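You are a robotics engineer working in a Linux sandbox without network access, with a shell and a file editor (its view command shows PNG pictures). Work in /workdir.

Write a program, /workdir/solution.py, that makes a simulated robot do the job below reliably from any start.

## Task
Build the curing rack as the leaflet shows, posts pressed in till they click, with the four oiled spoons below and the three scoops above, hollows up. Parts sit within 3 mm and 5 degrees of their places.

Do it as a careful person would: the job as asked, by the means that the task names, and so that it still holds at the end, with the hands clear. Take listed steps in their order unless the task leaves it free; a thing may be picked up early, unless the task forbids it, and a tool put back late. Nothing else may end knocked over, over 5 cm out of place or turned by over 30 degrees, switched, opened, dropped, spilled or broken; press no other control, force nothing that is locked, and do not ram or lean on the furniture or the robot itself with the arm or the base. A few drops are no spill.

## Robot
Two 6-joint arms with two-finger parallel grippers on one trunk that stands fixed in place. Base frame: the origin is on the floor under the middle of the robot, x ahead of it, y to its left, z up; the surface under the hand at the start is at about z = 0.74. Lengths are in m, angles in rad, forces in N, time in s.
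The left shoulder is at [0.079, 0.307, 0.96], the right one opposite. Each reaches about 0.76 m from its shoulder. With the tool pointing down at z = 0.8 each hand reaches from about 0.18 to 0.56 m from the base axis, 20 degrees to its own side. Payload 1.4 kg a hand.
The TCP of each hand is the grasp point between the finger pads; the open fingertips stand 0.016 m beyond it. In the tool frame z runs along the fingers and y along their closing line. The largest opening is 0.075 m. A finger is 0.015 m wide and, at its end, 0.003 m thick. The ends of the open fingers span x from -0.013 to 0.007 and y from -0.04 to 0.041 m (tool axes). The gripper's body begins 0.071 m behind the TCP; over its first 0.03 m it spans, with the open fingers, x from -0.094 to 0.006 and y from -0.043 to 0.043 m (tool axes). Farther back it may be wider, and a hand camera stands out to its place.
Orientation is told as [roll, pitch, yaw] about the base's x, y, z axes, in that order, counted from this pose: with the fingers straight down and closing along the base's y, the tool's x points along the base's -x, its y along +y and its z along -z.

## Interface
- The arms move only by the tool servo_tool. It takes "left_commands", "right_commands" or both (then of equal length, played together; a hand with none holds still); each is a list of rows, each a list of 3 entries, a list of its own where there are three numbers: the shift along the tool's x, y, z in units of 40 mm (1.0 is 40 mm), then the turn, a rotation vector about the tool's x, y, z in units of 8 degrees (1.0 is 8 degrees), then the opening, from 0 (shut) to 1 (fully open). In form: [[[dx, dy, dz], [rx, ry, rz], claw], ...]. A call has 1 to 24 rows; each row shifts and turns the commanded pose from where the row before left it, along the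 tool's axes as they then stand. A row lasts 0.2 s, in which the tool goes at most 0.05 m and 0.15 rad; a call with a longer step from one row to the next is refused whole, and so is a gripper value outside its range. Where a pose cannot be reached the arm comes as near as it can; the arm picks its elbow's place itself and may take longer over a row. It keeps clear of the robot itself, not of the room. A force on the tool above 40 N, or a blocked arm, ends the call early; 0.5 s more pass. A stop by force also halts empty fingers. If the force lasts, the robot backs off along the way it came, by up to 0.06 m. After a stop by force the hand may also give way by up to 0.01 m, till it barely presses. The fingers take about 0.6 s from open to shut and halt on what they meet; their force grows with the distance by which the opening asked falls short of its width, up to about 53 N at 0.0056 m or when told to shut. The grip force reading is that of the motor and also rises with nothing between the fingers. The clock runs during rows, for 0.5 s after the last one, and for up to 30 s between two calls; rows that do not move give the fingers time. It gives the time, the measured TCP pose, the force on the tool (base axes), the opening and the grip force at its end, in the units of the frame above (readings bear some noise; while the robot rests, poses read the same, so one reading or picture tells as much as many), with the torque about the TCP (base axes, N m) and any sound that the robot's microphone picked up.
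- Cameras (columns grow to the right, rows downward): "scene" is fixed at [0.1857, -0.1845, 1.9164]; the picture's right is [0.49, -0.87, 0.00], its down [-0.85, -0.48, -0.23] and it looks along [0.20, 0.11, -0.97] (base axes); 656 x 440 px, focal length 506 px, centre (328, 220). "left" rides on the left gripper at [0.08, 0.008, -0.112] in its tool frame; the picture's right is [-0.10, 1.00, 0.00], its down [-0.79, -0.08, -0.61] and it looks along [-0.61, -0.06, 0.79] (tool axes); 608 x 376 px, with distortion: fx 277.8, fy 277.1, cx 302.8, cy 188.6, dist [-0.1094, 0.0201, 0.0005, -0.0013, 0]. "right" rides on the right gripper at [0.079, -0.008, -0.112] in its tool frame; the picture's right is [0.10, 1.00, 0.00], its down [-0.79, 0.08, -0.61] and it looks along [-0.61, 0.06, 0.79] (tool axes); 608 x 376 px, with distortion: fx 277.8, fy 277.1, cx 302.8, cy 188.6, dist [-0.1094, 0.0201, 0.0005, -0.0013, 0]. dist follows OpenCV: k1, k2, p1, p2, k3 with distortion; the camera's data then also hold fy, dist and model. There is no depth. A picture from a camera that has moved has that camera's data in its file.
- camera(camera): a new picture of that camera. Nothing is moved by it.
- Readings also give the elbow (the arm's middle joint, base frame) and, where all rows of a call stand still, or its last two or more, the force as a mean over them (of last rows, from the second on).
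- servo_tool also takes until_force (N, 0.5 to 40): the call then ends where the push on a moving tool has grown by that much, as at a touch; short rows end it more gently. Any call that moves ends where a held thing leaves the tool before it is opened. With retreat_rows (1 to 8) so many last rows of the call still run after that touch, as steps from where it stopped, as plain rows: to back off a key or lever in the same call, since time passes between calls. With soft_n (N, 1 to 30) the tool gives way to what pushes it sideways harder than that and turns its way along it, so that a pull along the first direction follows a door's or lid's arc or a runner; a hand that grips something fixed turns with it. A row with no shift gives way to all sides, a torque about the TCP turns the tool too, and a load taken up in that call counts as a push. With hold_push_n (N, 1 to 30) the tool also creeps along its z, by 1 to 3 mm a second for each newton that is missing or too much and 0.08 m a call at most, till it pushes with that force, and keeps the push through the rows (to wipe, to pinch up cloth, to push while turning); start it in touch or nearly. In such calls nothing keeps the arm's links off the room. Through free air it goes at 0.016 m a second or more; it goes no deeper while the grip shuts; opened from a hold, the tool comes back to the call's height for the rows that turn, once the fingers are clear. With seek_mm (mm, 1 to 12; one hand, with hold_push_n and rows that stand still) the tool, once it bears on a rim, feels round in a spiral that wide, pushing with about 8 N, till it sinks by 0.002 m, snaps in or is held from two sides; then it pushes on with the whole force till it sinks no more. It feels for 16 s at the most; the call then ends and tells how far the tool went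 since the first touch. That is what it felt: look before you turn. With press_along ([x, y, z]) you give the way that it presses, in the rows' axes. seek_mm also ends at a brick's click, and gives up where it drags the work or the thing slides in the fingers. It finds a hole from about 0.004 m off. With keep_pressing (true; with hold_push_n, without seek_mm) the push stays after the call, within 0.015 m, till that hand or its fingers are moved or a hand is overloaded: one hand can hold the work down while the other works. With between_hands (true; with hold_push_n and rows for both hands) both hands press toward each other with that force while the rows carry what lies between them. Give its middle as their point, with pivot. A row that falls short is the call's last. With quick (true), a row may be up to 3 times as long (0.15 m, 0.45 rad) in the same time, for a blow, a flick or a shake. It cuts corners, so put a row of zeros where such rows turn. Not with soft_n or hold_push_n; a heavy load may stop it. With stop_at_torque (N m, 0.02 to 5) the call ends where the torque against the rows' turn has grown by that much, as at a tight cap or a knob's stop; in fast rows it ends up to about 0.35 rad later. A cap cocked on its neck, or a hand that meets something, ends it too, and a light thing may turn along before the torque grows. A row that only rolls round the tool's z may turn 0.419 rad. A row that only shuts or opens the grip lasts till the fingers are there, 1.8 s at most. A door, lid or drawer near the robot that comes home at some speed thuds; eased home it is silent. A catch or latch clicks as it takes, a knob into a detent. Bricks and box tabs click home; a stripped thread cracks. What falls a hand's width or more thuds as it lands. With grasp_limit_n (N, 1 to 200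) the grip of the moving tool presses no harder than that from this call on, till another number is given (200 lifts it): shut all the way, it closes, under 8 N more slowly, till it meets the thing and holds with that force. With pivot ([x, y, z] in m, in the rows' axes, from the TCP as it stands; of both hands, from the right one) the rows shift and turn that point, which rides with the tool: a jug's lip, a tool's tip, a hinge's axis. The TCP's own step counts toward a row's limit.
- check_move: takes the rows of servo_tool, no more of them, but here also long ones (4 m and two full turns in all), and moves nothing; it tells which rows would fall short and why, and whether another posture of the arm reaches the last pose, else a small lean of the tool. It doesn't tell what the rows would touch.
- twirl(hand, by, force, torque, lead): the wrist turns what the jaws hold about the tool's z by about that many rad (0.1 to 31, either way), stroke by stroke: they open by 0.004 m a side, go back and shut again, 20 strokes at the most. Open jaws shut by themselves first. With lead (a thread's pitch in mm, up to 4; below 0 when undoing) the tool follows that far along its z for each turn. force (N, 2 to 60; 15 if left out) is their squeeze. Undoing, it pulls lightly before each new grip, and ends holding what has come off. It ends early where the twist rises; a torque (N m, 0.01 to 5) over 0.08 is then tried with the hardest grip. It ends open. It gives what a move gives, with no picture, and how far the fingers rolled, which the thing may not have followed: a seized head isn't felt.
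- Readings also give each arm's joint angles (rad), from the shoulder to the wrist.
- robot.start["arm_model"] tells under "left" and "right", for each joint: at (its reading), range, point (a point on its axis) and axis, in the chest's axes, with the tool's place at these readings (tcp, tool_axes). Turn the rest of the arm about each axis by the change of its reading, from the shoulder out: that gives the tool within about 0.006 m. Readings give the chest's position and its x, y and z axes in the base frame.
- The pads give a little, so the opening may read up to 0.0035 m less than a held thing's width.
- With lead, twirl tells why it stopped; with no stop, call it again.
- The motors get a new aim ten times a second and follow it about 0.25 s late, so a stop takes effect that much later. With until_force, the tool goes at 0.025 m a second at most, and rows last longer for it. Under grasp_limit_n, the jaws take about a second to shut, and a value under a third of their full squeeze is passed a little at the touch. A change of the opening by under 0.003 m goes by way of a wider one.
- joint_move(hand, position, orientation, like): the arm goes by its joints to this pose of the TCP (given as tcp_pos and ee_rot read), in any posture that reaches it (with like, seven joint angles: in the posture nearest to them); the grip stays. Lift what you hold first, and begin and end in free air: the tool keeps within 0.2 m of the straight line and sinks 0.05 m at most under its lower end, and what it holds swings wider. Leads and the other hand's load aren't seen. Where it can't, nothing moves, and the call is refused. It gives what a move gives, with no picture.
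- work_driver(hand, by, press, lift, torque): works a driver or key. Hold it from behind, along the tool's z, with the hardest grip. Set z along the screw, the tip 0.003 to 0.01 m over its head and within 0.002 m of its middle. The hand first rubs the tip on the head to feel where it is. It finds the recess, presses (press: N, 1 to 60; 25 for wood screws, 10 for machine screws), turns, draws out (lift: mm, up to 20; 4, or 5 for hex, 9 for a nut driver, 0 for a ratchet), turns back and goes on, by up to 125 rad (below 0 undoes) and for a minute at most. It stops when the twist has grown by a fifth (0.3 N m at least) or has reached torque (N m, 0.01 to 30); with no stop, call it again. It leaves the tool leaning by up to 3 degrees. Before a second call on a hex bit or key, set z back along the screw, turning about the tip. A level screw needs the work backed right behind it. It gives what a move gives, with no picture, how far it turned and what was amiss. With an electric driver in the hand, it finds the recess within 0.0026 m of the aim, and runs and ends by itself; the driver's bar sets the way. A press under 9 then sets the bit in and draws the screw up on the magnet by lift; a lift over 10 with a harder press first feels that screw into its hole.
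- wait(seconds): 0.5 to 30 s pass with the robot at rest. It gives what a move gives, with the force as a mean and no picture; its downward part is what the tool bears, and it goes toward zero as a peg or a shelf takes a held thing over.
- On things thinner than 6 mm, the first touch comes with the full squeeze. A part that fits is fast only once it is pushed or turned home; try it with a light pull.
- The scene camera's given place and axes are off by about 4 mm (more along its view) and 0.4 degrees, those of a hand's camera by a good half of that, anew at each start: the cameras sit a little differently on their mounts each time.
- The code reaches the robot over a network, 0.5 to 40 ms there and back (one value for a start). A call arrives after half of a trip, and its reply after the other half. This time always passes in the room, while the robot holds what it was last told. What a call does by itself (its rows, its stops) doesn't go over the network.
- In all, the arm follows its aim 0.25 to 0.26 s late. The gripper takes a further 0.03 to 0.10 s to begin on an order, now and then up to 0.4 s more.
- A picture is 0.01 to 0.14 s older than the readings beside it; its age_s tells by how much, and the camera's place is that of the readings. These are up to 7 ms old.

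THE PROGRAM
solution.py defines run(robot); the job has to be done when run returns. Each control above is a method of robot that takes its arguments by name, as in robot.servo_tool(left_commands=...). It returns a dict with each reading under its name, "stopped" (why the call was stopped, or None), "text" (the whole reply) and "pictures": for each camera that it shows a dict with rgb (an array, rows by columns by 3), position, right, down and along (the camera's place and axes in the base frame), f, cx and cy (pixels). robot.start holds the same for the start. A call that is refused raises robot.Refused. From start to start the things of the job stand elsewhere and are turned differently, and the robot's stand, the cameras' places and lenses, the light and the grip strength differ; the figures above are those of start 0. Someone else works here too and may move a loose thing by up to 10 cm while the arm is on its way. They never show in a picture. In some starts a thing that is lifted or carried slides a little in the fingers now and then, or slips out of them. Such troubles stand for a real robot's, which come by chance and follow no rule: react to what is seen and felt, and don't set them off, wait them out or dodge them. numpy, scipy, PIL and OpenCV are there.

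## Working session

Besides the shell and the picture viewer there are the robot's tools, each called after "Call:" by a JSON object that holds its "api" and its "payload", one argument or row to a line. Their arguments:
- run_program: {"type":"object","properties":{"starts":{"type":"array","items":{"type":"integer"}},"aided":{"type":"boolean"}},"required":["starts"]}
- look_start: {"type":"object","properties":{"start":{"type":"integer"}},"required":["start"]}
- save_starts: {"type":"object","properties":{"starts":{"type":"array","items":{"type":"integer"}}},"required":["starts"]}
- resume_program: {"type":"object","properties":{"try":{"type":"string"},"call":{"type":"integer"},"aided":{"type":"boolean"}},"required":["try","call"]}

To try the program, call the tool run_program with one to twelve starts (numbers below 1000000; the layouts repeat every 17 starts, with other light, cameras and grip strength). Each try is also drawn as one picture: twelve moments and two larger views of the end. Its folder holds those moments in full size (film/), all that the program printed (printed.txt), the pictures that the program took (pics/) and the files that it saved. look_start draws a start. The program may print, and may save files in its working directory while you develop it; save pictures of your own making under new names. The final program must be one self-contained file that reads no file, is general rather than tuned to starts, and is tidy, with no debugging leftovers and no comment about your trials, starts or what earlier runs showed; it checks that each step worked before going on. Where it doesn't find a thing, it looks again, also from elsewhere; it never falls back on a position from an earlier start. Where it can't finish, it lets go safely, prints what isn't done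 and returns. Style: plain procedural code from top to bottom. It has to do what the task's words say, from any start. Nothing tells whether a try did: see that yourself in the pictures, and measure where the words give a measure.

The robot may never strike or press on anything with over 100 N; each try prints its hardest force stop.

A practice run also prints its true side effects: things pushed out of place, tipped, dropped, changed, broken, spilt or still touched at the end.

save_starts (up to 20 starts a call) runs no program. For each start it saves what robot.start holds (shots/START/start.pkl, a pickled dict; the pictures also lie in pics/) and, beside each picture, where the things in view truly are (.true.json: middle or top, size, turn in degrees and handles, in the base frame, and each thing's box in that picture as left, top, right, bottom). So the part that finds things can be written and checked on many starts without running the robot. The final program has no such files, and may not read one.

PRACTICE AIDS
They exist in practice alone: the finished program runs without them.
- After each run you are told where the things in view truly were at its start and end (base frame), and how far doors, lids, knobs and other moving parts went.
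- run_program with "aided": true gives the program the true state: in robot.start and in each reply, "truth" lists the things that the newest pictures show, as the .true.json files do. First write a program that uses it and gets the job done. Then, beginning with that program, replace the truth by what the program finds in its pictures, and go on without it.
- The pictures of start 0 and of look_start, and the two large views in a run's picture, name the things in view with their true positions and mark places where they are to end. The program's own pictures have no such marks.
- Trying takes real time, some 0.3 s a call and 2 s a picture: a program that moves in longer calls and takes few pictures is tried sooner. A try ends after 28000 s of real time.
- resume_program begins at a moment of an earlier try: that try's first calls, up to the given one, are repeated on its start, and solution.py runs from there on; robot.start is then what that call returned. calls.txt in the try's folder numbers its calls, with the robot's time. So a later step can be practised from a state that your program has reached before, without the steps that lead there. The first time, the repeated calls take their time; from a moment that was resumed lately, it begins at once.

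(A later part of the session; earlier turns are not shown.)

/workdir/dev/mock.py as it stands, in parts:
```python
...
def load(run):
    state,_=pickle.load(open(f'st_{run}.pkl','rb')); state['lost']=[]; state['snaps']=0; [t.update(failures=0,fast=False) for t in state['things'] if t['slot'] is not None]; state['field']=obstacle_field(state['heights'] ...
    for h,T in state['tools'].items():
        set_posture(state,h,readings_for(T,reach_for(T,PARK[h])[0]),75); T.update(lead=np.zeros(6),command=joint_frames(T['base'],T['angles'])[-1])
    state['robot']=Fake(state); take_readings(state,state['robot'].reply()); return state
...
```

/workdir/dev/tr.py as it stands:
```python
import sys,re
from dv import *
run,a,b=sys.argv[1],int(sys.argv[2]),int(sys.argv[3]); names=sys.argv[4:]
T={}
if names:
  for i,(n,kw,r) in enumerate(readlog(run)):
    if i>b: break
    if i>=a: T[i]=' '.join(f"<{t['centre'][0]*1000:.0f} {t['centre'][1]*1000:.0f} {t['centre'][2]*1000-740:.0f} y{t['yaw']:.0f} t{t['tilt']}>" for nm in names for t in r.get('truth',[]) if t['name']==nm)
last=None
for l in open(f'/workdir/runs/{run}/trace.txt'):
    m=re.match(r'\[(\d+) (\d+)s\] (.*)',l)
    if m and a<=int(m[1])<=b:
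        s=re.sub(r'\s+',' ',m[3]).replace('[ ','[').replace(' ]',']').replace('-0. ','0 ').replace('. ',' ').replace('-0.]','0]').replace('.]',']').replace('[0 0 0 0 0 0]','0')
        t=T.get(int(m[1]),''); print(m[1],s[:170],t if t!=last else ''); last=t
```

Call:
{"api": "run_program", "payload": {
  "starts": [1,2,3,4,5,6],
  "aided": true
}}

```text
start 1: the program ran to its end; ended at 240 s after 179 calls; force stops 0; side effects: none; picture: runs/012_start1/film.png
truly, at the start (base frame, m): drip board middle [0.446, 0.019, 0.749], turned 89.0 degrees; spacer middle [0.248, 0.139, 0.753], turned 26.0 degrees; spacer middle [0.301, 0.068, 0.753], turned -133.0 degrees; spacer middle [0.279, -0.064, 0.753], turned -4.0 degrees; spacer middle [0.306, 0.008, 0.753], turned 15.0 degrees; spoon handle comb middle [0.452, -0.328, 0.751], turned -8.0 degrees; spoon bowl comb middle [0.351, -0.183, 0.751], turned -4.0 degrees; oiled spoon middle [0.317, 0.484, 0.755], turned -162.0 degrees; oiled spoon middle [0.304, 0.372, 0.76], turned 2.0 degrees; oiled spoon middle [0.311, 0.302, 0.76], turned -3.0 degrees; oiled spoon middle [0.307, 0.233, 0.76], turned -3.0 degrees; scoop handle comb middle [0.356, -0.247, 0.751], turned 4.0 degrees; scoop bowl comb middle [0.39, -0.511, 0.751], turned -10.0 degrees; oiled scoop middle [0.559, 0.486, 0.75], turned -78.0 degrees; oiled scoop middle [0.593, 0.342, 0.75], turned -89.0 degrees; oiled scoop middle [0.487, 0.225, 0.764], turned -1.0 degrees
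truly, at the end (base frame, m): drip board middle [0.446, 0.019, 0.749], turned 89.0 degrees; spacer middle [0.248, 0.139, 0.753], turned 26.0 degrees; spacer middle [0.301, 0.068, 0.753], turned -133.0 degrees; spacer middle [0.279, -0.064, 0.753], turned -4.0 degrees; spacer middle [0.306, 0.008, 0.753], turned 15.0 degrees; spoon handle comb middle [0.452, -0.328, 0.751], turned -8.0 degrees; spoon bowl comb middle [0.351, -0.183, 0.751], turned -4.0 degrees; oiled spoon middle [0.317, 0.484, 0.755], turned -162.0 degrees; oiled spoon middle [0.304, 0.372, 0.76], turned 2.0 degrees; oiled spoon middle [0.311, 0.302, 0.76], turned -3.0 degrees; oiled spoon middle [0.307, 0.233, 0.76], turned -3.0 degrees; scoop handle comb middle [0.356, -0.247, 0.751], turned 4.0 degrees; scoop bowl comb middle [0.39, -0.511, 0.751], turned -10.0 degrees; oiled scoop middle [0.559, 0.486, 0.75], turned -78.0 degrees; oiled scoop middle [0.593, 0.342, 0.75], turned -89.0 degrees; oiled scoop middle [0.487, 0.225, 0.764], turned -1.0 degrees
] [-0.2  0.3 -0.4] F [ 5.5  1.5 -1.8]
[0 0s]     slide [ 530. -163.  160.] err [-3.1 -1.  -0.6] [-0.1  0.2  0.3] F [-10.9  -2.7  -2.3]
[0 0s]     slide [ 530.6 -161.9  150. ] err [-0.3 -0.8  0.6] [0.1 0.4 0.2] F [-8.4 -2.9 -1.4]
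[0 0s]     slide [ 518.5 -156.3  175. ] err [ 2.1 -0.2  1.2] [-0.5  0.2  0.3] F [ 4.2  1.2 -1.1]
[0 0s]     slide [ 530. -163.  160.] err [0.6 0.5 2.9] [-0.4 -0.   0.4] F [-2.6  0.2  2.3]
[0 0s]     slide [ 530.4 -163.2  150. ] err [ 0.   0.1 -0.4] [-0.2  0.1  0.2] F [-1.4  0.6  2.3]
[0 0s]     slide [ 517.7 -167.7  175. ] err [1.1 0.4 0.7] [-0.4 -0.   0.2] F [10.1  4.1  1.2]
[0 0s]     slide [ 530. -163.  160.] err [-1.6  1.   0.2] [ 0.1  0.3 -0.1] F [-9.8 -4.3 -2.3]
[0 0s]     slide [ 529.8 -162.4  150. ] err [ 0.8 -0.2 -0.7] [-0.1  0.2 -0. ] F [2.9 2.1 2. ]
[0 0s]     slide [ 484.8 -205.1  175. ] err [1.7 1.1 0.3] [ 0.4 -0.2 -0.3] F [-8.9 -1.5 -2.1]
[0 0s]     slide [ 499. -200.  160.] err [-1.  -0.4  0. ] [-0.2  0.4 -0.2] F [-9.7 -2.3 -0.8]
[0 0s]     slide [ 499.1 -199.   150. ] err [ 2.1  0.7 -0.4] [-0.  -0.1 -0.7] F [0.8 1.  1.7]
[0 0s]     slide [ 485.4 -189.   175. ] err [1.7 0.7 2.3] [-0.2 -0.5 -0.2] F [ 1.6 -0.5 -4.2]
[0 0s]     slide [ 499. -200.  160.] err [ 0.8 -1.  -0.2] [-0.1 -0.  -0. ] F [-10.3  -1.2  -1.3]
[0 0s]     slide [ 498. -198.  150.] err [ 1.1 -0.3  1.1] [ 0.1 -0.3 -0.3] F [ 4.1 -0.4  0.5]
[0 0s]     slide [ 498.  -205.3  175. ] err [ 1.2 -0.3 -1.3] [ 0.2 -0.1  0.2] F [ 0.3  0.1 -3.5]
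[0 0s]     slide [ 499. -200.  160.] err [0.  0.7 0. ] [-0.2  0.3 -0.6] F [ 0.4 -0.7  3.1]
[0 0s]     slide [ 497.9 -198.9  150. ] err [-1.6  0.2 -2.4] [-0.2  0.2 -0.8] F [ 9.   1.7 -0.1]
[0 0s]     slide [ 497.9 -198.9  150. ] err [ 0.6 -0.3  0. ] [ 0.3 -0.2 -0.5] F [ 2.4  0.5 -2.9]
[0 0s]     slide [ 497.9 -198.9  146. ] err [ 1.  -0.2  0.3] [-0.1  0.1 -0.3] F [-1.8 -0.1  1.8]
[0 0s]     slide [ 497.9 -198.9  138. ] err [-0.8 -0.4 -1.3] [-0.8  1.1  0. ] F [-7.2 -2.1 -1. ]
[0 0s]     slide [ 484.  -198.3  175. ] err [-0.6 -0.2 -0.5] [-0.  -0.1 -0.6] F [9.5 0.6 0.7]
[0 0s]     slide [ 499. -200.  160.] err [0.5 1.2 1. ] [-0.3  0.4 -0. ] F [-9.  -0.9 -1.2]
[0 0s]     slide [ 498.1 -200.5  150. ] err [-1.8 -0.5 -1.3] [-0.2  0.5  0.1] F [9.4 2.1 1.2]
[0 0s]     slide [ 483.5 -207.   175. ] err [ 1.  -2.2 -0.6] [0.  0.3 0.9] F [ 4.3  1.3 -2.4]
[0 0s]     slide [ 499. -200.  160.] err [-0.4 -0.  -0.2] [-0.5  0.7  0.3] F [-9.3 -2.7 -1. ]
[0 0s]     slide [ 500.3 -200.7  150. ] err [-1.4  0.3  0.8] [-0.2  0.3  0.2] F [9.  0.7 0.6]

start 2: the program ran to its end; ended at 259 s after 195 calls; force stops 0; side effects: none; picture: runs/012_start2/film.png
truly, at the start (base frame, m): drip board middle [0.43, 0.1, 0.749], turned -90.0 degrees; spacer middle [0.308, 0.209, 0.753], turned -131.0 degrees; spacer middle [0.316, 0.022, 0.753], turned -100.0 degrees; spacer middle [0.54, 0.06, 0.753], turned 12.0 degrees; spacer middle [0.223, -0.006, 0.753], turned 54.0 degrees; spoon handle comb middle [0.377, -0.252, 0.751], turned -170.0 degrees; spoon bowl comb middle [0.38, -0.095, 0.751], turned 0.0 degrees; oiled spoon middle [0.289, 0.586, 0.746], turned -170.0 degrees; oiled spoon middle [0.322, 0.472, 0.76], turned 10.0 degrees; oiled spoon middle [0.29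, 0.392, 0.76], turned 4.0 degrees; oiled spoon middle [0.241, 0.118, 0.746], turned 83.0 degrees; scoop handle comb middle [0.389, -0.168, 0.751], turned -9.0 degrees; scoop bowl comb middle [0.42, -0.406, 0.751], turned 179.0 degrees; oiled scoop middle [0.582, 0.633, 0.75], turned -69.0 degrees; oiled scoop middle [0.612, 0.419, 0.75], turned 166.0 degrees; oiled scoop middle [0.509, 0.361, 0.764], turned -7.0 degrees
truly, at the end (base frame, m): drip board middle [0.43, 0.1, 0.749], turned -90.0 degrees; spacer middle [0.308, 0.209, 0.753], turned -131.0 degrees; spacer middle [0.316, 0.022, 0.753], turned -100.0 degrees; spacer middle [0.54, 0.06, 0.753], turned 12.0 degrees; spacer middle [0.223, -0.006, 0.753], turned 54.0 degrees; spoon handle comb middle [0.377, -0.252, 0.751], turned -170.0 degrees; spoon bowl comb middle [0.38, -0.095, 0.751], turned 0.0 degrees; oiled spoon middle [0.289, 0.586, 0.746], turned -170.0 degrees; oiled spoon middle [0.322, 0.472, 0.76], turned 10.0 degrees; oiled spoon middle [0.29, 0.392, 0.76], turned 4.0 degrees; oiled spoon middle [0.241, 0.118, 0.746], turned 83.0 degrees; scoop handle comb middle [0.389, -0.168, 0.751], turned -9.0 degrees; scoop bowl comb middle [0.42, -0.406, 0.751], turned 179.0 degrees; oiled scoop middle [0.582, 0.633, 0.75], turned -69.0 degrees; oiled scoop middle [0.612, 0.419, 0.75], turned 166.0 degrees; oiled scoop middle [0.509, 0.361, 0.764], turned -7.0 degrees
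2 0.1] F [-0.7  1.4 -3.5]
[0 0s]     slide [ 529. -200.  160.] err [-0.8 -0.4  0.5] [-0.2  0.1 -0.1] F [-5.2 -1.3  1.2]
[0 0s]     slide [ 528.7 -200.3  150. ] err [0.1 0.9 1.4] [ 0.1 -0.  -0.1] F [10.7  1.2  1.6]
[0 0s]     slide [ 519.1 -193.9  175. ] err [4.  0.9 1.5] [ 0.6 -0.4 -0.9] F [ 7.   0.3 -0.1]
[0 0s]     slide [ 529. -200.  160.] err [-0.5  0.1 -0.1] [-0.3  0.1  0.3] F [-9.1 -0.5 -0.7]
[0 0s]     slide [ 530.3 -198.8  150. ] err [-0.3  1.2 -2.2] [-0.3  0.1  0.1] F [6.1 1.  1.3]
[0 0s]     slide [ 514.6 -207.3  175. ] err [ 1.8 -0.1 -0.1] [0.2 0.  0.8] F [ 7.1  0.9 -0.1]
[0 0s]     slide [ 529. -200.  160.] err [ 0.4 -0.4 -0.6] [-0.1 -0.   0.3] F [-11.8  -1.2  -1.7]
[0 0s]     slide [ 528.4 -199.2  150. ] err [-1.3 -0.   0.4] [-0.4  0.1  0.3] F [13.1  0.3  0.2]
[0 0s]     slide [ 465.1 -209.5  175. ] err [ 1.2  0.9 -0.7] [-0.2 -0.  -0. ] F [-6.2 -0.4 -1.1]
[0 0s]     slide [ 475. -200.  160.] err [-0.9  0.3 -0.8] [ 0.7  0.2 -0.1] F [-8.5 -2.8 -1.1]
[0 0s]     slide [ 476.  -200.2  150. ] err [ 0.8 -0.5  0.1] [0.2 0.1 0.2] F [ 0.5 -0.2  1.6]
[0 0s]     slide [ 468.7 -194.2  175. ] err [ 1.  -1.3  1.6] [-0.3  0.  -0.3] F [9.1 1.9 1.1]
[0 0s]     slide [ 475. -200.  160.] err [-0.   0.7  0.2] [-0.2  0.   0.3] F [-3.4  0.   0.6]
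[0 0s]     slide [ 475.5 -199.7  150. ] err [ 0.2 -0.2  0.9] [-0.2  0.   0.4] F [-1.   0.5  2.4]
[0 0s]     slide [ 458.5 -182.4  175. ] err [ 0.8 -0.5  1.6] [-0.1  0.1  0.3] F [ 7.7  0.5 -1. ]
[0 0s]     slide [ 475. -200.  160.] err [-1.3  0.2  0.5] [-0.1  0.   0.2] F [-9.  -0.7 -1.3]
[0 0s]     slide [ 475.8 -200.1  150. ] err [0.8 0.5 0.1] [-0.3 -0.1  0.2] F [ 0.1 -0.4  3.2]
[0 0s]     slide [ 467.2 -195.5  175. ] err [-0.6  0.3 -1. ] [ 0.2  0.  -0.8] F [ 1.9  0.4 -3.9]
[0 0s]     slide [ 475. -200.  160.] err [-1.2  0.3 -1.7] [ 0.2  0.  -0.2] F [0.6 0.6 2.1]
[0 0s]     slide [ 474.2 -199.   150. ] err [-1.2  1.1 -2. ] [ 0.2  0.  -0.4] F [-0.7 -1.1  2. ]
[0 0s]     slide [ 474.2 -199.   150. ] err [-0.3  0.  -0.7] [-0.1 -0.1 -0.2] F [-0.6  0.7 -2.8]
[0 0s]     slide [ 474.2 -199.   146. ] err [-0.4 -0.3 -0.3] [ 0.3  0.  -0.2] F [-2.4 -0.6  2.3]
[0 0s]     slide [ 474.2 -199.   138. ] err [-0.4 -0.2  0.1] [ 1.1  0.2 -0.3] F [-7.8 -2.4 -0.6]
[0 0s]     slide [ 466.6 -196.4  175. ] err [ 2.  -0.   0.7] [-0.3 -0.  -0.7] F [-0.5 -0.3 -2.9]
[0 0s]     slide [ 475. -200.  160.] err [ 0.1 -0.7  0.2] [-0.1  0.  -0.1] F [-2.3 -0.2  2.6]
[0 0s]     slide [ 476.8 -200.8  150. ] err [-0.3 -0.8  0.1] [0.  0.  0.1] F [-1.   0.6  2.6]

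start 3: the program ran to its end; ended at 242 s after 178 calls; force stops 0; side effects: none; picture: runs/012_start3/film.png
truly, at the start (base frame, m): drip board middle [0.43, -0.017, 0.749], turned 83.0 degrees; spacer middle [0.239, 0.021, 0.753], turned -51.0 degrees; spacer middle [0.254, -0.062, 0.753], turned 50.0 degrees; spacer middle [0.276, -0.13, 0.753], turned -121.0 degrees; spacer middle [0.3, 0.109, 0.753], turned 4.0 degrees; spoon handle comb middle [0.34, -0.313, 0.751], turned -3.0 degrees; spoon bowl comb middle [0.38, -0.195, 0.751], turned 0.0 degrees; oiled spoon middle [0.338, 0.468, 0.751], turned 58.0 degrees; oiled spoon middle [0.318, 0.352, 0.76], turned 0.0 degrees; oiled spoon middle [0.318, 0.283, 0.76], turned 0.0 degrees; oiled spoon middle [0.319, 0.214, 0.76], turned 0.0 degrees; scoop handle comb middle [0.398, -0.251, 0.751], turned 0.0 degrees; scoop bowl comb middle [0.341, -0.361, 0.751], turned 2.0 degrees; oiled scoop middle [0.53, 0.516, 0.75], turned -12.0 degrees; oiled scoop middle [0.503, 0.355, 0.764], turned 4.0 degrees; oiled scoop middle [0.508, 0.264, 0.764], turned 4.0 degrees
truly, at the end (base frame, m): drip board middle [0.43, -0.017, 0.749], turned 83.0 degrees; spacer middle [0.239, 0.021, 0.753], turned -51.0 degrees; spacer middle [0.254, -0.062, 0.753], turned 50.0 degrees; spacer middle [0.276, -0.13, 0.753], turned -121.0 degrees; spacer middle [0.3, 0.109, 0.753], turned 4.0 degrees; spoon handle comb middle [0.34, -0.313, 0.751], turned -3.0 degrees; spoon bowl comb middle [0.38, -0.195, 0.751], turned 0.0 degrees; oiled spoon middle [0.338, 0.468, 0.751], turned 58.0 degrees; oiled spoon middle [0.318, 0.352, 0.76], turned 0.0 degrees; oiled spoon middle [0.318, 0.283, 0.76],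 turned 0.0 degrees; oiled spoon middle [0.319, 0.214, 0.76], turned 0.0 degrees; scoop handle comb middle [0.398, -0.251, 0.751], turned 0.0 degrees; scoop bowl comb middle [0.341, -0.361, 0.751], turned 2.0 degrees; oiled scoop middle [0.53, 0.516, 0.75], turned -12.0 degrees; oiled scoop middle [0.503, 0.355, 0.764], turned 4.0 degrees; oiled scoop middle [0.508, 0.264, 0.764], turned 4.0 degrees
]     slide [475.7 213.3 175. ] err [-1.4 -0.8 -0.9] [ 0.2  0.2 -0.1] F [10.4 -3.6  0.6]
[0 0s]     slide [490. 200. 160.] err [-2.   0.7 -0.2] [ 0.2 -0.   0.1] F [-11.5   4.3  -1.8]
[0 0s]     slide [491.3 201.  150. ] err [-0.3  0.9 -0.9] [ 0.2  0.  -0.4] F [ 3.5 -1.1  1.3]
[0 0s]     slide [469.3 194.5 175. ] err [0.4 0.6 1.2] [ 0.2 -0.1 -0.1] F [11.  -2.5  1.8]
[0 0s]     slide [490. 200. 160.] err [-1.   0.9 -1.1] [ 0.2 -0.  -0.3] F [-11.1   2.7  -1.9]
[0 0s]     slide [489.5 200.3 150. ] err [-0.5 -0.4 -0.9] [ 0.4  0.2 -0.1] F [0.5 0.  2.5]
[0 0s]     slide [425.1 199.8 175. ] err [ 0.7 -0.6 -0.2] [-0.2 -0.3 -0.8] F [-8.1  1.4 -2. ]
[0 0s]     slide [437. 200. 160.] err [-0.9 -0.2 -0.6] [-0.3  0.8 -0.3] F [-9.7  1.5 -1.5]
[0 0s]     slide [437.9 199.9 150. ] err [0.5 0.3 0.6] [-0.2 -0.2 -0.3] F [ 8.7 -2.3  0.7]
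[0 0s]     slide [423.6 206.5 175. ] err [-1.1  0.2 -0.1] [-0.3  0.2 -0.6] F [ 7.5 -1.8  0.3]
[0 0s]     slide [437. 200. 160.] err [ 1.6 -0.3 -1. ] [-0.2 -0.1 -0.2] F [-9.7  2.  -0.5]
[0 0s]     slide [435.5 201.4 150. ] err [ 0.1  0.3 -0.2] [-0.3  0.1 -0.3] F [ 8.6 -1.3  0.7]
[0 0s]     slide [423.3 201.3 175. ] err [ 1.4 -0.8  1.9] [ 0.1 -0.6  0.5] F [-3.5  2.1 -2.4]
[0 0s]     slide [437. 200. 160.] err [-1.9  1.1  0.2] [-0.3  0.9  0.4] F [-9.6  1.  -2.2]
[0 0s]     slide [437.1 201.  150. ] err [ 0.1 -0.2  1.3] [-0.1  0.1  0.4] F [ 9.4 -2.6  1.4]
[0 0s]     slide [437.1 201.  150. ] err [ 1.1  0.3 -2.7] [-0.1  0.3  0.2] F [-7.8  1.7 -1.8]
[0 0s]     slide [437.1 201.  150. ] err [-0.8 -1.  -2. ] [-0.3  0.4  0.5] F [ 1.2 -0.8 -3.6]
[0 0s]     slide [437.1 201.  150. ] err [-0.2  0.7 -0. ] [-0.1  0.2  0.1] F [-0.4  0.4 -3. ]
[0 0s]     slide [437.1 201.  150. ] err [ 0.1  0.4 -0. ] [-0.1  0.2  0.1] F [-4.  -0.4 -3.1]
[0 0s]     slide [437.1 201.  146. ] err [-0.6  0.2  0.8] [-0.3  0.5  0.2] F [0.4 0.  2.5]
[0 0s]     slide [437.1 201.  138. ] err [-0.6  0.4 -0.1] [-0.4  1.7  0.2] F [-9.   1.4 -0.2]
[0 0s]     slide [426.4 200.5 175. ] err [ 0.5 -1.2  0.5] [-0.1 -0.   0.9] F [ 1.1 -0.1 -2.9]
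[0 0s]     slide [437. 200. 160.] err [0.2 0.2 2. ] [-0.  -0.4  0.5] F [-4.8  1.1  0.2]
[0 0s]     slide [437.  199.6 150. ] err [ 0.6 -0.4 -0.2] [-0.  -0.2  0.5] F [-1.1  0.5  2.7]
[0 0s]     slide [421.8 202.9 175. ] err [ 0.8 -0.  -0.6] [-0.1 -0.   0.5] F [ 7.2 -2.4 -0.6]
[0 0s]     slide [437. 200. 160.] err [-1.6  0.3 -0.8] [-0.2  0.7  0.5] F [-8.7  3.  -0.7]
[0 0s]     slide [438.4 198.3 150. ] err [ 2.2 -0.9 -0.1] [-0.  -0.1  0.8] F [0.2 0.4 2.5]

start 4: the program ran to its end; ended at 232 s after 176 calls; force stops 0; side effects: none; picture: runs/012_start4/film.png
truly, at the start (base frame, m): drip board middle [0.493, -0.038, 0.749], turned 96.0 degrees; spacer middle [0.273, 0.044, 0.753], turned -132.0 degrees; spacer middle [0.349, -0.009, 0.753], turned -115.0 degrees; spacer middle [0.358, 0.064, 0.753], turned -115.0 degrees; spacer middle [0.334, -0.095, 0.753], turned 170.0 degrees; spoon handle comb middle [0.432, -0.354, 0.751], turned -3.0 degrees; spoon bowl comb middle [0.398, -0.219, 0.751], turned 1.0 degrees; oiled spoon middle [0.32, 0.372, 0.76], turned -179.0 degrees; oiled spoon middle [0.355, 0.311, 0.76], turned -3.0 degrees; oiled spoon middle [0.351, 0.242, 0.76], turned -3.0 degrees; oiled spoon middle [0.348, 0.173, 0.76], turned -3.0 degrees; scoop handle comb middle [0.454, -0.29, 0.751], turned -8.0 degrees; scoop bowl comb middle [0.45, -0.412, 0.751], turned 1.0 degrees; oiled scoop middle [0.611, 0.411, 0.75], turned -86.0 degrees; oiled scoop middle [0.438, 0.466, 0.75], turned 171.0 degrees; oiled scoop middle [0.529, 0.285, 0.764], turned 155.0 degrees
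truly, at the end (base frame, m): drip board middle [0.493, -0.038, 0.749], turned 96.0 degrees; spacer middle [0.273, 0.044, 0.753], turned -132.0 degrees; spacer middle [0.349, -0.009, 0.753], turned -115.0 degrees; spacer middle [0.358, 0.064, 0.753], turned -115.0 degrees; spacer middle [0.334, -0.095, 0.753], turned 170.0 degrees; spoon handle comb middle [0.432, -0.354, 0.751], turned -3.0 degrees; spoon bowl comb middle [0.398, -0.219, 0.751], turned 1.0 degrees; oiled spoon middle [0.32, 0.372, 0.76], turned -179.0 degrees; oiled spoon middle [0.355, 0.311, 0.76], turned -3.0 degrees; oiled spoon middle [0.351, 0.242, 0.76], turned -3.0 degrees; oiled spoon middle [0.348, 0.173, 0.76], turned -3.0 degrees; scoop handle comb middle [0.454, -0.29, 0.751], turned -8.0 degrees; scoop bowl comb middle [0.45, -0.412, 0.751], turned 1.0 degrees; oiled scoop middle [0.611, 0.411, 0.75], turned -86.0 degrees; oiled scoop middle [0.438, 0.466, 0.75], turned 171.0 degrees; oiled scoop middle [0.529, 0.285, 0.764], turned 155.0 degrees
-0.3 -0.1  0. ] F [ 6.6  1.1 -1. ]
[0 0s]     slide [ 514. -200.  160.] err [ 0.5 -0.1  0.1] [ 0.6 -0.   0. ] F [-10.6  -1.4  -1.9]
[0 0s]     slide [ 513.  -202.3  150. ] err [1.  0.7 0.5] [ 0.1 -0.2  0.3] F [11.5  3.3  0.7]
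[0 0s]     slide [ 498.6 -203.   175. ] err [ 0.9  1.2 -0.3] [-0.3  0.1 -0.4] F [10.5  1.9  1.6]
[0 0s]     slide [ 514. -200.  160.] err [-1.7 -0.6 -1.8] [ 0.1  0.3 -0.3] F [-10.7  -1.8  -1.9]
[0 0s]     slide [ 511.4 -198.8  150. ] err [1.1 0.4 0.9] [-0.2  0.1 -0.6] F [11.6  2.1  0.8]
[0 0s]     slide [ 499.2 -199.1  175. ] err [ 0.1  0.9 -0.7] [-0.1  0.2 -0.9] F [ 4.9  0.9 -2.3]
[0 0s]     slide [ 514. -200.  160.] err [ 1.2 -0.2  0.8] [-0.2  0.2 -0.1] F [-9.9 -1.  -1.3]
[0 0s]     slide [ 513.5 -199.9  150. ] err [1.2 0.8 0.7] [-0.3  0.1 -0.4] F [11.5  1.8  1. ]
[0 0s]     slide [ 468.4 -189.5  175. ] err [-3.7 -1.9 -3.4] [0.2 0.4 0.2] F [-7.8 -3.2 -1.8]
[0 0s]     slide [ 482. -200.  160.] err [3.8 1.1 1.9] [ 0.2 -0.1  0.3] F [-9.  -2.  -1.4]
[0 0s]     slide [ 480.9 -200.   150. ] err [ 2.3  1.1 -0.8] [ 0.1 -0.1  0. ] F [8.1 1.7 0.3]
[0 0s]     slide [ 480.9 -200.   150. ] err [-0.1  0.4 -0.8] [ 0.  -0.2  0.1] F [8.7 2.7 0.9]
[0 0s]     slide [ 480.9 -200.   146. ] err [ 1.1  0.8 -0. ] [ 0.3 -0.1 -0. ] F [-9.3 -2.4 -0.3]
[0 0s]     slide [ 480.9 -200.   138. ] err [-0.7 -0.2  0.1] [ 1.2  0.  -0.3] F [0.5 0.8 3. ]
[0 0s]     slide [ 466.4 -204.2  175. ] err [ 1.6 -0.  -0.6] [-0.1 -0.2  0.2] F [5.1 1.4 0. ]
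[0 0s]     slide [ 482. -200.  160.] err [-2.5 -0.4 -1.2] [ 0.8 -0.1 -0.2] F [-8.2 -2.7 -0.8]
[0 0s]     slide [ 481.3 -199.2  150. ] err [2.2 0.6 2.3] [-0.3 -0.2  0. ] F [ 2.6  1.1 -0.3]
[0 0s]     slide [ 466.6 -201.1  175. ] err [ 2.  -0.3  1.1] [-0.7 -0.3 -0. ] F [ 1.5  0.5 -3.5]
[0 0s]     slide [ 482. -200.  160.] err [-0.6 -0.7  0.7] [ 0.3 -0.2 -0. ] F [-7.8 -2.2 -1.3]
[0 0s]     slide [ 483.3 -198.9  150. ] err [-0.3  0.9 -1. ] [ 0.  -0.2 -0.2] F [3.9 1.2 0.5]
[0 0s]     slide [ 473.7 -191.7  175. ] err [0.1 0.1 1.3] [-0.1 -0.2 -0.3] F [-0.1 -0.3 -3.2]
[0 0s]     slide [ 482. -200.  160.] err [-0.2 -0.1  0.4] [-0.1 -0.3  0.1] F [-1.2  0.8  1.6]
[0 0s]     slide [ 481.1 -198.2  150. ] err [-0.3  0.5  0.3] [ 0.2 -0.2 -0.3] F [ 0.8 -0.2  2.6]
[0 0s]     slide [ 467.  -182.8  175. ] err [-0.3 -0.2  0.4] [ 0.  -0.2 -0.1] F [ 1.5 -1.  -3.8]
[0 0s]     slide [ 482. -200.  160.] err [ 0.  -0.3  0.6] [ 0.2 -0.4  0. ] F [-7.9 -2.4 -1.7]
[0 0s]     slide [ 482.  -200.3  150. ] err [ 1.7  0.2 -0.5] [ 0.  -0.4  0.1] F [1.2 1.3 1.6]

start 5: the program ran to its end; ended at 269 s after 206 calls; force stops 0; side effects: none; picture: runs/012_start5/film.png
truly, at the start (base frame, m): drip board middle [0.451, 0.133, 0.749], turned -88.0 degrees; spacer middle [0.323, 0.167, 0.753], turned 51.0 degrees; spacer middle [0.652, 0.196, 0.753], turned 127.0 degrees; spacer middle [0.574, 0.07, 0.753], turned 169.0 degrees; spacer middle [0.258, -0.033, 0.753], turned 174.0 degrees; spoon handle comb middle [0.434, -0.116, 0.751], turned -8.0 degrees; spoon bowl comb middle [0.43, -0.045, 0.751], turned 0.0 degrees; oiled spoon middle [0.317, 0.631, 0.746], turned 34.0 degrees; oiled spoon middle [0.347, 0.511, 0.76], turned 5.0 degrees; oiled spoon middle [0.379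, 0.444, 0.76], turned 8.0 degrees; oiled spoon middle [0.353, 0.376, 0.759], turned 0.0 degrees; scoop handle comb middle [0.625, -0.091, 0.751], turned 87.0 degrees; scoop bowl comb middle [0.607, -0.356, 0.751], turned -169.0 degrees; oiled scoop middle [0.532, 0.598, 0.757], turned -103.0 degrees; oiled scoop middle [0.642, 0.481, 0.758], turned -166.0 degrees; oiled scoop middle [0.629, 0.381, 0.764], turned 154.0 degrees
truly, at the end (base frame, m): drip board middle [0.451, 0.133, 0.749], turned -88.0 degrees; spacer middle [0.323, 0.167, 0.753], turned 51.0 degrees; spacer middle [0.652, 0.196, 0.753], turned 127.0 degrees; spacer middle [0.574, 0.07, 0.753], turned 169.0 degrees; spacer middle [0.258, -0.033, 0.753], turned 174.0 degrees; spoon handle comb middle [0.434, -0.116, 0.751], turned -8.0 degrees; spoon bowl comb middle [0.43, -0.045, 0.751], turned 0.0 degrees; oiled spoon middle [0.317, 0.631, 0.746], turned 34.0 degrees; oiled spoon middle [0.347, 0.511, 0.76], turned 5.0 degrees; oiled spoon middle [0.379, 0.444, 0.76], turned 8.0 degrees; oiled spoon middle [0.353, 0.376, 0.759], turned 0.0 degrees; scoop handle comb middle [0.625, -0.091, 0.751], turned 87.0 degrees; scoop bowl comb middle [0.607, -0.356, 0.751], turned -169.0 degrees; oiled scoop middle [0.532, 0.598, 0.757], turned -103.0 degrees; oiled scoop middle [0.642, 0.481, 0.758], turned -166.0 degrees; oiled scoop middle [0.629, 0.381, 0.764], turned 154.0 degrees
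.7  0.1 -0.2] [ 0.2  0.1 -0.5] F [ 6.1  1.7 -0.1]
[0 0s]     slide [ 530. -110.  160.] err [0.6 0.  1.4] [ 0.2  0.3 -0.4] F [-11.9  -4.6  -1.5]
[0 0s]     slide [ 529.8 -108.1  150. ] err [0.9 0.9 2.3] [ 0.1 -0.3 -0.7] F [12.1  3.6  1.1]
[0 0s]     slide [ 474.5 -198.4  175. ] err [-1.5 -1.8 -3.3] [0.7 0.2 0.5] F [-9.  -1.7 -2.2]
[0 0s]     slide [ 487. -200.  160.] err [ 0.9 -0.2  0.1] [ 0.1 -0.4  0. ] F [-8.8 -2.3 -1.4]
[0 0s]     slide [ 486.5 -201.5  150. ] err [ 2.3 -0.7  0.2] [ 0.1 -0.5  0. ] F [-7.5 -1.2 -0.7]
[0 0s]     slide [ 480.6 -219.3  175. ] err [-0.6 -0.2 -1.2] [ 0.3 -0.  -0.2] F [-0.2  0.  -3. ]
[0 0s]     slide [ 487. -200.  160.] err [-1.   2.8 -1.7] [ 0.6  0.8 -0.1] F [-9.6 -3.4 -2.6]
[0 0s]     slide [ 486.5 -200.3  150. ] err [-1.3 -0.7 -2.1] [0.2 0.4 0.5] F [9.8 2.7 0.5]
[0 0s]     slide [ 472.2 -206.1  175. ] err [ 2.2 -0.4  2.1] [-0.2 -0.   0.4] F [8.1 3.4 0.1]
[0 0s]     slide [ 487. -200.  160.] err [-3.1 -0.2 -3. ] [ 0.8  0.9 -0.5] F [-8.6 -2.7 -1.5]
[0 0s]     slide [ 487.1 -201.4  150. ] err [-0.1 -0.7  1.4] [-0.3  0.  -0.2] F [9.9 2.6 0. ]
[0 0s]     slide [ 473.4 -201.   175. ] err [ 0.9 -0.5 -0.1] [-0.1  0.2  0.1] F [ 7.7  2.2 -0.2]
[0 0s]     slide [ 487. -200.  160.] err [-1.3 -0.8 -1. ] [0.6 0.8 0.2] F [-9.6 -2.3 -1.7]
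[0 0s]     slide [ 487.6 -200.2  150. ] err [1.3 1.  1.4] [-0.3  0.1  0.2] F [9.4 1.8 0.9]
[0 0s]     slide [ 487.6 -200.2  150. ] err [ 0.8 -0.3 -0.4] [-0.2  0.   0.4] F [9.  2.4 0.7]
[0 0s]     slide [ 487.6 -200.2  150. ] err [-0.6  0.6  0.5] [-0.3 -0.1  0.3] F [-4.5 -1.7 -2.3]
[0 0s]     slide [ 487.6 -200.2  150. ] err [-0.6 -0.4 -0. ] [-0.2  0.   0.4] F [2.1 0.2 2. ]
[0 0s]     slide [ 487.6 -200.2  150. ] err [-1.8  0.4 -1.1] [-0.2  0.1  0.2] F [-8.5 -2.2 -2.4]
[0 0s]     slide [ 487.6 -200.2  150. ] err [1.4 0.4 2. ] [-0.5 -0.3  0.4] F [-9.9 -1.5 -1.4]
[0 0s]     slide [ 487.6 -200.2  150. ] err [-2.3 -0.8 -1. ] [-0.   0.2  0.3] F [4.3 0.8 1.8]
[0 0s]     slide [ 487.6 -200.2  150. ] err [0.1 1.5 0.9] [-0.3 -0.1  0.2] F [-8.4 -3.1 -2.5]
[0 0s]     slide [ 487.6 -200.2  146. ] err [ 1.  -0.8  0.7] [0.  0.2 0.4] F [-8.5 -1.9 -0.7]
[0 0s]     slide [ 487.6 -200.2  138. ] err [ 0.5 -0.1  1.9] [0.5 0.6 0.2] F [-2.3 -1.   2. ]
[0 0s]     slide [ 473.4 -209.4  175. ] err [ 2.2  0.6 -1. ] [-0.2 -0.   0.3] F [8.  2.5 0.4]
[0 0s]     slide [ 487. -200.  160.] err [-1.4 -1.  -0.6] [ 0.2  0.5 -0.8] F [-9.4 -2.7 -1.8]
[0 0s]     slide [ 488.5 -199.2  150. ] err [ 3.2 -0.5 -0. ] [-0.4 -0.1  0.1] F [1.4 0.8 3.5]

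start 6: the program ran to its end; ended at 232 s after 171 calls; force stops 0; side effects: none; picture: runs/012_start6/film.png
truly, at the start (base frame, m): drip board middle [0.492, 0.034, 0.749], turned -91.0 degrees; spacer middle [0.314, 0.229, 0.753], turned 162.0 degrees; spacer middle [0.387, 0.165, 0.753], turned 89.0 degrees; spacer middle [0.276, 0.013, 0.753], turned -103.0 degrees; spacer middle [0.284, -0.038, 0.753], turned -21.0 degrees; spoon handle comb middle [0.442, -0.263, 0.751], turned -4.0 degrees; spoon bowl comb middle [0.428, -0.148, 0.751], turned 1.0 degrees; oiled spoon middle [0.293, 0.473, 0.746], turned -90.0 degrees; oiled spoon middle [0.432, 0.425, 0.76], turned -2.0 degrees; oiled spoon middle [0.429, 0.356, 0.76], turned -2.0 degrees; oiled spoon middle [0.427, 0.287, 0.76], turned -2.0 degrees; scoop handle comb middle [0.414, -0.193, 0.751], turned -2.0 degrees; scoop bowl comb middle [0.493, -0.318, 0.751], turned -2.0 degrees; oiled scoop middle [0.691, 0.478, 0.75], turned -118.0 degrees; oiled scoop middle [0.598, 0.369, 0.764], turned -4.0 degrees; oiled scoop middle [0.587, 0.477, 0.758], turned -77.0 degrees
truly, at the end (base frame, m): drip board middle [0.492, 0.034, 0.749], turned -91.0 degrees; spacer middle [0.314, 0.229, 0.753], turned 162.0 degrees; spacer middle [0.387, 0.165, 0.753], turned 89.0 degrees; spacer middle [0.276, 0.013, 0.753], turned -103.0 degrees; spacer middle [0.284, -0.038, 0.753], turned -21.0 degrees; spoon handle comb middle [0.442, -0.263, 0.751], turned -4.0 degrees; spoon bowl comb middle [0.428, -0.148, 0.751], turned 1.0 degrees; oiled spoon middle [0.293, 0.473, 0.746], turned -90.0 degrees; oiled spoon middle [0.432, 0.425, 0.76], turned -2.0 degrees; oiled spoon middle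 [0.429, 0.356, 0.76], turned -2.0 degrees; oiled spoon middle [0.427, 0.287, 0.76], turned -2.0 degrees; scoop handle comb middle [0.414, -0.193, 0.751], turned -2.0 degrees; scoop bowl comb middle [0.493, -0.318, 0.751], turned -2.0 degrees; oiled scoop middle [0.691, 0.478, 0.75], turned -118.0 degrees; oiled scoop middle [0.598, 0.369, 0.764], turned -4.0 degrees; oiled scoop middle [0.587, 0.477, 0.758], turned -77.0 degrees
.  -0.3  0.1] [ 0.3 -0.   0.4] F [11.4  2.6  1.1]
[0 0s]     slide [ 528. -200.  160.] err [-0.7 -0.5 -0.1] [-0.3  0.2  0.2] F [-11.8  -2.4  -2.1]
[0 0s]     slide [ 529.  -199.7  150. ] err [ 0.8  0.1 -0.4] [-0.2  0.2  0.1] F [-0.7 -0.4  2.9]
[0 0s]     slide [ 457.  -195.2  175. ] err [1.8 1.3 1.4] [-0.1 -0.8  0.1] F [-9.2 -2.7 -2.1]
[0 0s]     slide [ 468. -200.  160.] err [-1.6 -1.5  1.2] [0.5 0.5 0.3] F [-6.6 -1.4 -0.4]
[0 0s]     slide [ 469.1 -199.1  150. ] err [ 2.7  0.1 -1. ] [ 0.  -0.3  0.2] F [0.  0.3 2. ]
[0 0s]     slide [ 462.  -199.6  175. ] err [ 1.   0.1 -2.7] [-0.1 -0.   0.1] F [ 1.3 -0.9 -3.3]
[0 0s]     slide [ 468. -200.  160.] err [-1.  -0.4 -1.4] [-0.1  0.1  0.3] F [-1.1  0.   2.4]
[0 0s]     slide [ 467.8 -199.8  150. ] err [ 0.7  0.3 -1.1] [-0.1  0.1  0.3] F [1.2 0.7 2.4]
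[0 0s]     slide [ 451.2 -217.5  175. ] err [ 1.1 -0.6 -0.9] [0.2 0.1 0.2] F [ 3.5  0.8 -1.9]
[0 0s]     slide [ 468. -200.  160.] err [-2.  -2.2 -0.8] [0.2 0.6 0. ] F [-9.2 -2.3 -2. ]
[0 0s]     slide [ 466.7 -198.3  150. ] err [-0.3  0.7 -0.5] [-0.   0.2 -0.3] F [-4.6 -2.   0.8]
[0 0s]     slide [ 466.7 -198.3  150. ] err [1.7 0.9 1.2] [-0.2 -0.1 -0.2] F [-2.5 -1.2 -2.7]
[0 0s]     slide [ 466.7 -198.3  150. ] err [-0.9  0.1 -1. ] [-0.1  0.  -0.2] F [8.9 1.6 0.9]
[0 0s]     slide [ 466.7 -198.3  150. ] err [2.5 0.8 1.5] [-0.4 -0.5 -0.1] F [-1.5 -0.9 -2.9]
[0 0s]     slide [ 466.7 -198.3  150. ] err [-2.  -0.2 -0.2] [-0.1  0.1 -0.1] F [9.6 1.4 1.6]
[0 0s]     slide [ 466.7 -198.3  150. ] err [-0.8 -0.1 -0. ] [-0.2 -0.  -0.1] F [-8.2 -2.  -0.3]
[0 0s]     slide [ 466.7 -198.3  150. ] err [ 1.1 -0.9  0.6] [-0.3 -0.3  0.1] F [-9.2 -3.  -1.7]
[0 0s]     slide [ 466.7 -198.3  150. ] err [-1.3 -0.3 -1.1] [-0.1  0.1 -0.1] F [5.9 0.2 0.7]
[0 0s]     slide [ 466.7 -198.3  146. ] err [-1.8  0.9  0.7] [ 0.   0.4 -0.1] F [-4.9 -1.9  0.6]
[0 0s]     slide [ 466.7 -198.3  138. ] err [1.9 0.3 1.4] [0.3 0.9 0.1] F [-6.8 -2.   0.5]
[0 0s]     slide [ 462.8 -200.1  175. ] err [1.8 0.5 0.3] [-0.2 -0.   0.2] F [ 0.4  0.  -3.5]
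[0 0s]     slide [ 468. -200.  160.] err [-0.4  0.1 -0.2] [-0.2 -0.1  0.3] F [0.  1.1 3.2]
[0 0s]     slide [ 466.4 -200.1  150. ] err [ 0.1 -0.1 -1.2] [-0.2 -0.   0.3] F [0.2 0.2 3.2]
[0 0s]     slide [ 453.6 -205.2  175. ] err [ 0.1 -0.   0.8] [-0.2 -0.2  0.6] F [ 1.4  0.7 -2.6]
[0 0s]     slide [ 468. -200.  160.] err [-0.3  0.5  1. ] [0.1 0.4 0.3] F [-8.3 -1.8 -1.6]
[0 0s]     slide [ 466.4 -199.4  150. ] err [1.4 1.  1.1] [-0.1 -0.   0.2] F [7.7 2.  1. ]
```

```bash
cd /workdir/dev; cat > an2.py <<'E'
import pickle,glob,sys,numpy as np
R=[r for f in glob.glob(f'../runs/{sys.argv[1]}_*/out.pkl') for r in pickle.load(open(f,'rb'))]
N=lambda e:np.linalg.norm(np.array(e)*[1,1,.6],axis=-1)
for lo,hi in((0,.92),(.92,2)):
  for m in sorted({r[2] for r in R}):
    S=[r for r in R if r[2]==m and lo<r[1]<=hi]
    its=[len(r[3])-1 for r in S]; fin=[N(r[3])[-1] for r in S]; mx=[N(r[3])[1:].max(initial=0) for r in S]
    d=np.array([[np.linalg.norm(x[:2]) for x in r[4]] for r in S]); z=np.array([[x[2] for x in r[4]] for r in S])
    print(lo,m,len(S),'its',sorted(its),'fin max %.1f'%max(fin),'overshoot mean %.1f max %.1f'%(np.mean(mx),max(mx)),'down rms',np.sqrt((d**2).mean(0)).round(1),'max',d.max(0).round(1),'z',z.mean(0).round(1),z.std(0).round(1))
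E
python3 an2.py 012
```

```text
0 0 12 its [0, 1, 3, 3, 6, 7, 7, 7, 7, 7, 7, 7] fin max 4.6 overshoot mean 3.6 max 6.6 down rms [1.8 2. ] max [2.8 3.6] z [-0.   0.7] [1.6 2.7]
0 1 12 its [0, 1, 1, 1, 1, 2, 2, 3, 4, 7, 7, 7] fin max 4.6 overshoot mean 1.9 max 5.8 down rms [2.6 2.5] max [4.9 4.7] z [3.  0.9] [1.6 1.4]
0 2 12 its [0, 0, 0, 5, 5, 5, 7, 7, 7, 7, 7, 7] fin max 4.3 overshoot mean 2.8 max 4.6 down rms [2.5 2.7] max [5.1 5.2] z [-0.   0.8] [1.6 1.8]
0 3 12 its [1, 1, 1, 1, 1, 2, 2, 4, 5, 7, 7, 7] fin max 4.5 overshoot mean 2.2 max 5.9 down rms [1.4 1.3] max [3.  2.9] z [0.2 1.3] [1.6 2.7]
0 4 12 its [1, 1, 1, 1, 3, 3, 4, 4, 5, 7, 7, 7] fin max 5.8 overshoot mean 2.3 max 5.8 down rms [2.9 2.3] max [5.7 5.2] z [ 1.  -0.7] [2.6 2.5]
0.92 0 12 its [0, 1, 1, 1, 1, 4, 5, 6, 7, 7, 7, 7] fin max 1.6 overshoot mean 1.8 max 4.0 down rms [1.5 1.5] max [3.3 3.9] z [ 0.4 -0. ] [1.2 2. ]
0.92 1 12 its [0, 0, 0, 2, 3, 3, 3, 4, 4, 6, 7, 7] fin max 3.1 overshoot mean 1.4 max 3.2 down rms [1.6 0.9] max [2.8 1.4] z [1.3 0.8] [1.3 2. ]
0.92 2 12 its [0, 0, 1, 1, 2, 3, 7, 7, 7, 7, 7, 7] fin max 4.7 overshoot mean 2.2 max 4.7 down rms [1.9 1.5] max [4.1 3.2] z [0.1 0.2] [1.7 0.9]
0.92 3 12 its [1, 1, 2, 2, 2, 2, 3, 5, 5, 6, 7, 7] fin max 0.7 overshoot mean 1.2 max 2.1 down rms [1.1 0.9] max [2.4 1.9] z [1.  1.6] [1.1 1.9]
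0.92 4 12 its [0, 3, 3, 4, 6, 7, 7, 7, 7, 7, 7, 7] fin max 5.1 overshoot mean 2.5 max 5.1 down rms [1.5 1.3] max [3.9 2.2] z [1.1 0.4] [1.6 1.7]
```

```bash
cd /workdir/dev; cat >> an2.py <<'E'
if len(sys.argv)>2:
  for r in sorted(R,key=lambda r:r[1]):
    if r[2]==int(sys.argv[2]) and len(r[3])>4: print('%.2f'%r[1],' '.join('%.1f,%.1f,%.1f '%tuple(e) for e in r[3]))
E
python3 an2.py 012 3 | tail -n +11; cat exp1.py | head -30
```

```text
0.70 -3.2,-0.3,1.2  4.5,0.6,3.4  -4.3,-0.5,-4.5  3.1,1.3,4.9  -1.5,-0.7,-0.8  1.7,-0.1,1.1  -2.5,-0.1,-3.6  0.8,-0.6,1.1 
0.70 -3.7,1.8,1.1  3.4,-2.0,5.1  -2.0,0.5,-2.9  -2.4,1.3,-2.1  3.9,-2.3,4.8  -0.4,0.1,-1.4  0.8,0.1,1.3  -3.5,1.5,-3.8 
0.70 -2.9,-1.0,-5.9  4.8,1.3,5.2  -1.9,-1.5,-2.9  2.5,0.5,2.5  -4.4,-2.3,-4.4  0.5,0.2,0.2 
0.85 -2.0,1.3,1.1  -0.5,1.3,2.1  0.6,-0.0,1.9  0.4,-0.7,-1.0  -0.1,-0.1,-0.8 
0.85 -1.3,-0.3,-0.5  1.0,0.9,0.0  1.0,0.7,0.9  -3.1,-1.3,-4.0  -0.3,-0.8,-0.9  0.8,-0.0,0.4  -0.8,-0.7,-0.5  1.3,0.2,1.8 
1.00 1.2,0.8,0.7  -0.6,1.1,-0.9  -0.1,-0.5,-1.0  2.0,-0.1,1.4  -0.8,1.1,0.5  -0.1,-0.3,0.5 
1.00 0.0,-0.6,1.1  0.5,0.3,1.3  1.0,0.3,1.3  -0.4,0.2,-2.1  0.7,0.4,-0.8  -1.3,0.1,0.5  0.1,0.4,1.4  -0.2,-0.5,0.8 
1.30 3.2,-0.5,-0.0  -0.3,-0.3,-3.2  0.3,1.1,-1.1  1.8,0.4,0.6  -1.8,0.4,0.8  -0.4,0.1,1.2  -0.4,0.2,1.2  -0.2,0.0,0.9 
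1.30 -1.4,0.3,0.8  -0.6,-0.3,0.7  0.7,-0.0,1.1  1.3,0.5,0.9  -0.3,-0.1,-1.7  0.2,-0.5,-1.4  0.3,0.3,-0.5 
1.30 0.8,0.5,0.1  -0.5,0.1,-1.4  0.4,0.3,-0.8  1.6,-0.2,-0.2  1.3,0.3,-0.7  0.2,-0.2,-0.8 


def _run(robot):
    state = new_state(robot); hand = 'right'; T = state['tools'][hand]
    drive(state, hand, [reach_for(T, PARK[hand])[0]], 45)
    for q in ([0.2, 0.85, 0.65, 1.4, 0, 0], [0.2, 0.45, 1.3, 1.3, 0, 0]):
        q = np.array(q); drive(state, hand, [q], 30)
        def step(d=(0, 0, 0), w=(0, 0, 0), n=1):
            R = read_pose(state['reply'], hand)[:3, :3]
            call(state, hand, [[list(R.T @ np.array(d) / 40 / n), list(R.T @ np.array(w) / 8 / n), 1.0]] * n)
        out = np.array([np.cos(.2), np.sin(.2), 0]); side = np.array([-out[1], out[0], 0]); up = np.array([0, 0, 1.])
        for _ in range(4): step()
        for s in (-1, 1):
            for _ in range(12): step(d=.3 * s * out)
        for s in (-1, 1):
            for _ in range(12): step(w=.08 * s * side)
        for s in (-1, 1):
            for _ in range(14): step(d=.8 * s * up)
        for s in (-1, 1, -1, 1):
            step(d=8 * s * up); step(); step(d=8 * s * up, n=4); step()
```

```bash
cd /workdir/dev; (python3 tr.py 010_start53 106 212; python3 tr.py 010_start57 106 219; python3 tr.py 010_start61 123 188) | grep -B3 "feel" | grep -v "line_up\|^--\|look" | cut -c1-100; for s in 52 53 54 55 56 57 60 61; do grep "feel .* of 13" ../runs/010_start$s/trace.txt | awk '{printf "%s(%s,%s) ", $4,$7,$8}' | tr -d '['; echo; done
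```

```text
142  slide [461 -36.7 90.5] err [5.4 5.2 5.6] [0.2 0.4 -0.3] F [-11 -8.3 -0.6] 
143  feel 11.8 of 13 [7.3 0.4 11.8 -0.2 0.2 0.1] 
161  slide [461.5 -36.5 90.2] err [1.8 1.2 4] [0.4 0.2 0.2] F [-6.5 -4.3 6] 
162  feel 11.4 of 13 [3 0.6 11.4 -0.2 -0.1 -0.2] 
185  slide [463 -38 89.7] err [0.9 0 5.3] [0.1 1.6 0.3] F [-8 -5.3 6.9] 
186  feel 11.9 of 13 [-1.5 -2.4 11.9 -0.1 1.5 -0.2] 
194  slide [463.7 -34.7 89.6] err [1.4 1.7 5.6] [0.1 1.1 -0.2] F [6.4 4 11.8] 
195  feel 12.1 of 13 [2.7 0.2 12.1 -0.1 1 0.1] 
202  slide [461.7 -34.8 89.8] err [2.4 0.6 2.3] [0.1 1.7 -0.4] F [-10.3 -7.5 1.6] 
203  feel 8.2 of 13 [0.4 -0.3 8.2 -0.3 1.7 0.3] 
140  slide [452.9 148.6 89.7] err [2.7 3.3 5.6] [0.3 -0.8 -0.2] F [-2.6 -4.2 1.7] 
141  feel 11.7 of 13 [3.8 -4.2 11.7 -0.3 -0.9 -0.2] 
164  slide [452.9 148.9 89.1] err [-2.2 -0.1 3.4] [-1.4 0.5 1] F [-0.7 -3.4 14.2] 
165  feel 12.0 of 13 [-1.4 2.8 12 1.6 0.3 -0.1] 
188  slide [440.9 142.2 89.4] err [2.5 1.9 5.1] [0.1 0.4 0.9] F [-9.6 -8.6 3.7] 
189  feel 12.2 of 13 [3 -3.5 12.2 0.3 0.3 -0.7] 
210  slide [438.3 144 89.4] err [1.8 0.2 1.6] [-1.1 0.8 0.2] F [-11.8 -10.1 2.6] 
211  feel 8.5 of 13 [1.3 -0.1 8.5 0.9 0.7 0.5] 
155  slide [512 -59.3 90.5] err [1.7 1.2 4.9] [0.2 0.2 -0.2] F [-8.6 -5.8 4.2] 
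156  feel 11.2 of 13 [1.1 1.8 11.2 -0.2 0.1 0.1] 
179  slide [513.7 -59.8 89.5] err [1.9 0.4 1.4] [0.9 1 -0.2] F [-10.7 -6.6 3.6] 
180  feel 8.6 of 13 [0.6 0 8.6 -0.9 0.9 -0.2] 
8.0(2.5,0.1) 8.6(1.9,0.) 8.2(,1.1) 6.0(0.5,0.) 
8.3(,1.8) 8.3(,1.7) 11.8(,7.3) 11.4(,3.) 11.9(-1.5,-2.4) 12.1(,2.7) 8.2(,0.4) 8.8(0.1,0.3) 
10.5(-0.3,-0.3) 7.3(1.,0.2) 7.9(,0.4) 6.4(,0.6) 
2.6(-1.4,-0.1) 8.1(,1.4) 11.4(-0.6,-1.4) 8.3(,0.4) 7.5(,1.) 
8.2(,0.8) 7.6(,1.4) 10.5(,2.7) 12.2(-2.1,-0.7) 14.6(-2.1,1.8) 13.1(,3.3) 9.0(,0.5) 8.6(,0.7) 
10.7(,1.9) 10.0(,0.3) 11.7(,3.8) 12.0(-1.4,2.8) 12.2(,3.) 8.5(,1.3) 7.5(,0.8) 8.2(,0.8) 
5.7(,1.4) 8.5(,0.7) 7.0(,0.9) 7.5(,0.3) 
7.6(,2.7) 7.8(-0.6,-0.1) 11.2(,1.1) 8.6(,0.6) 7.1(,0.6) 
```

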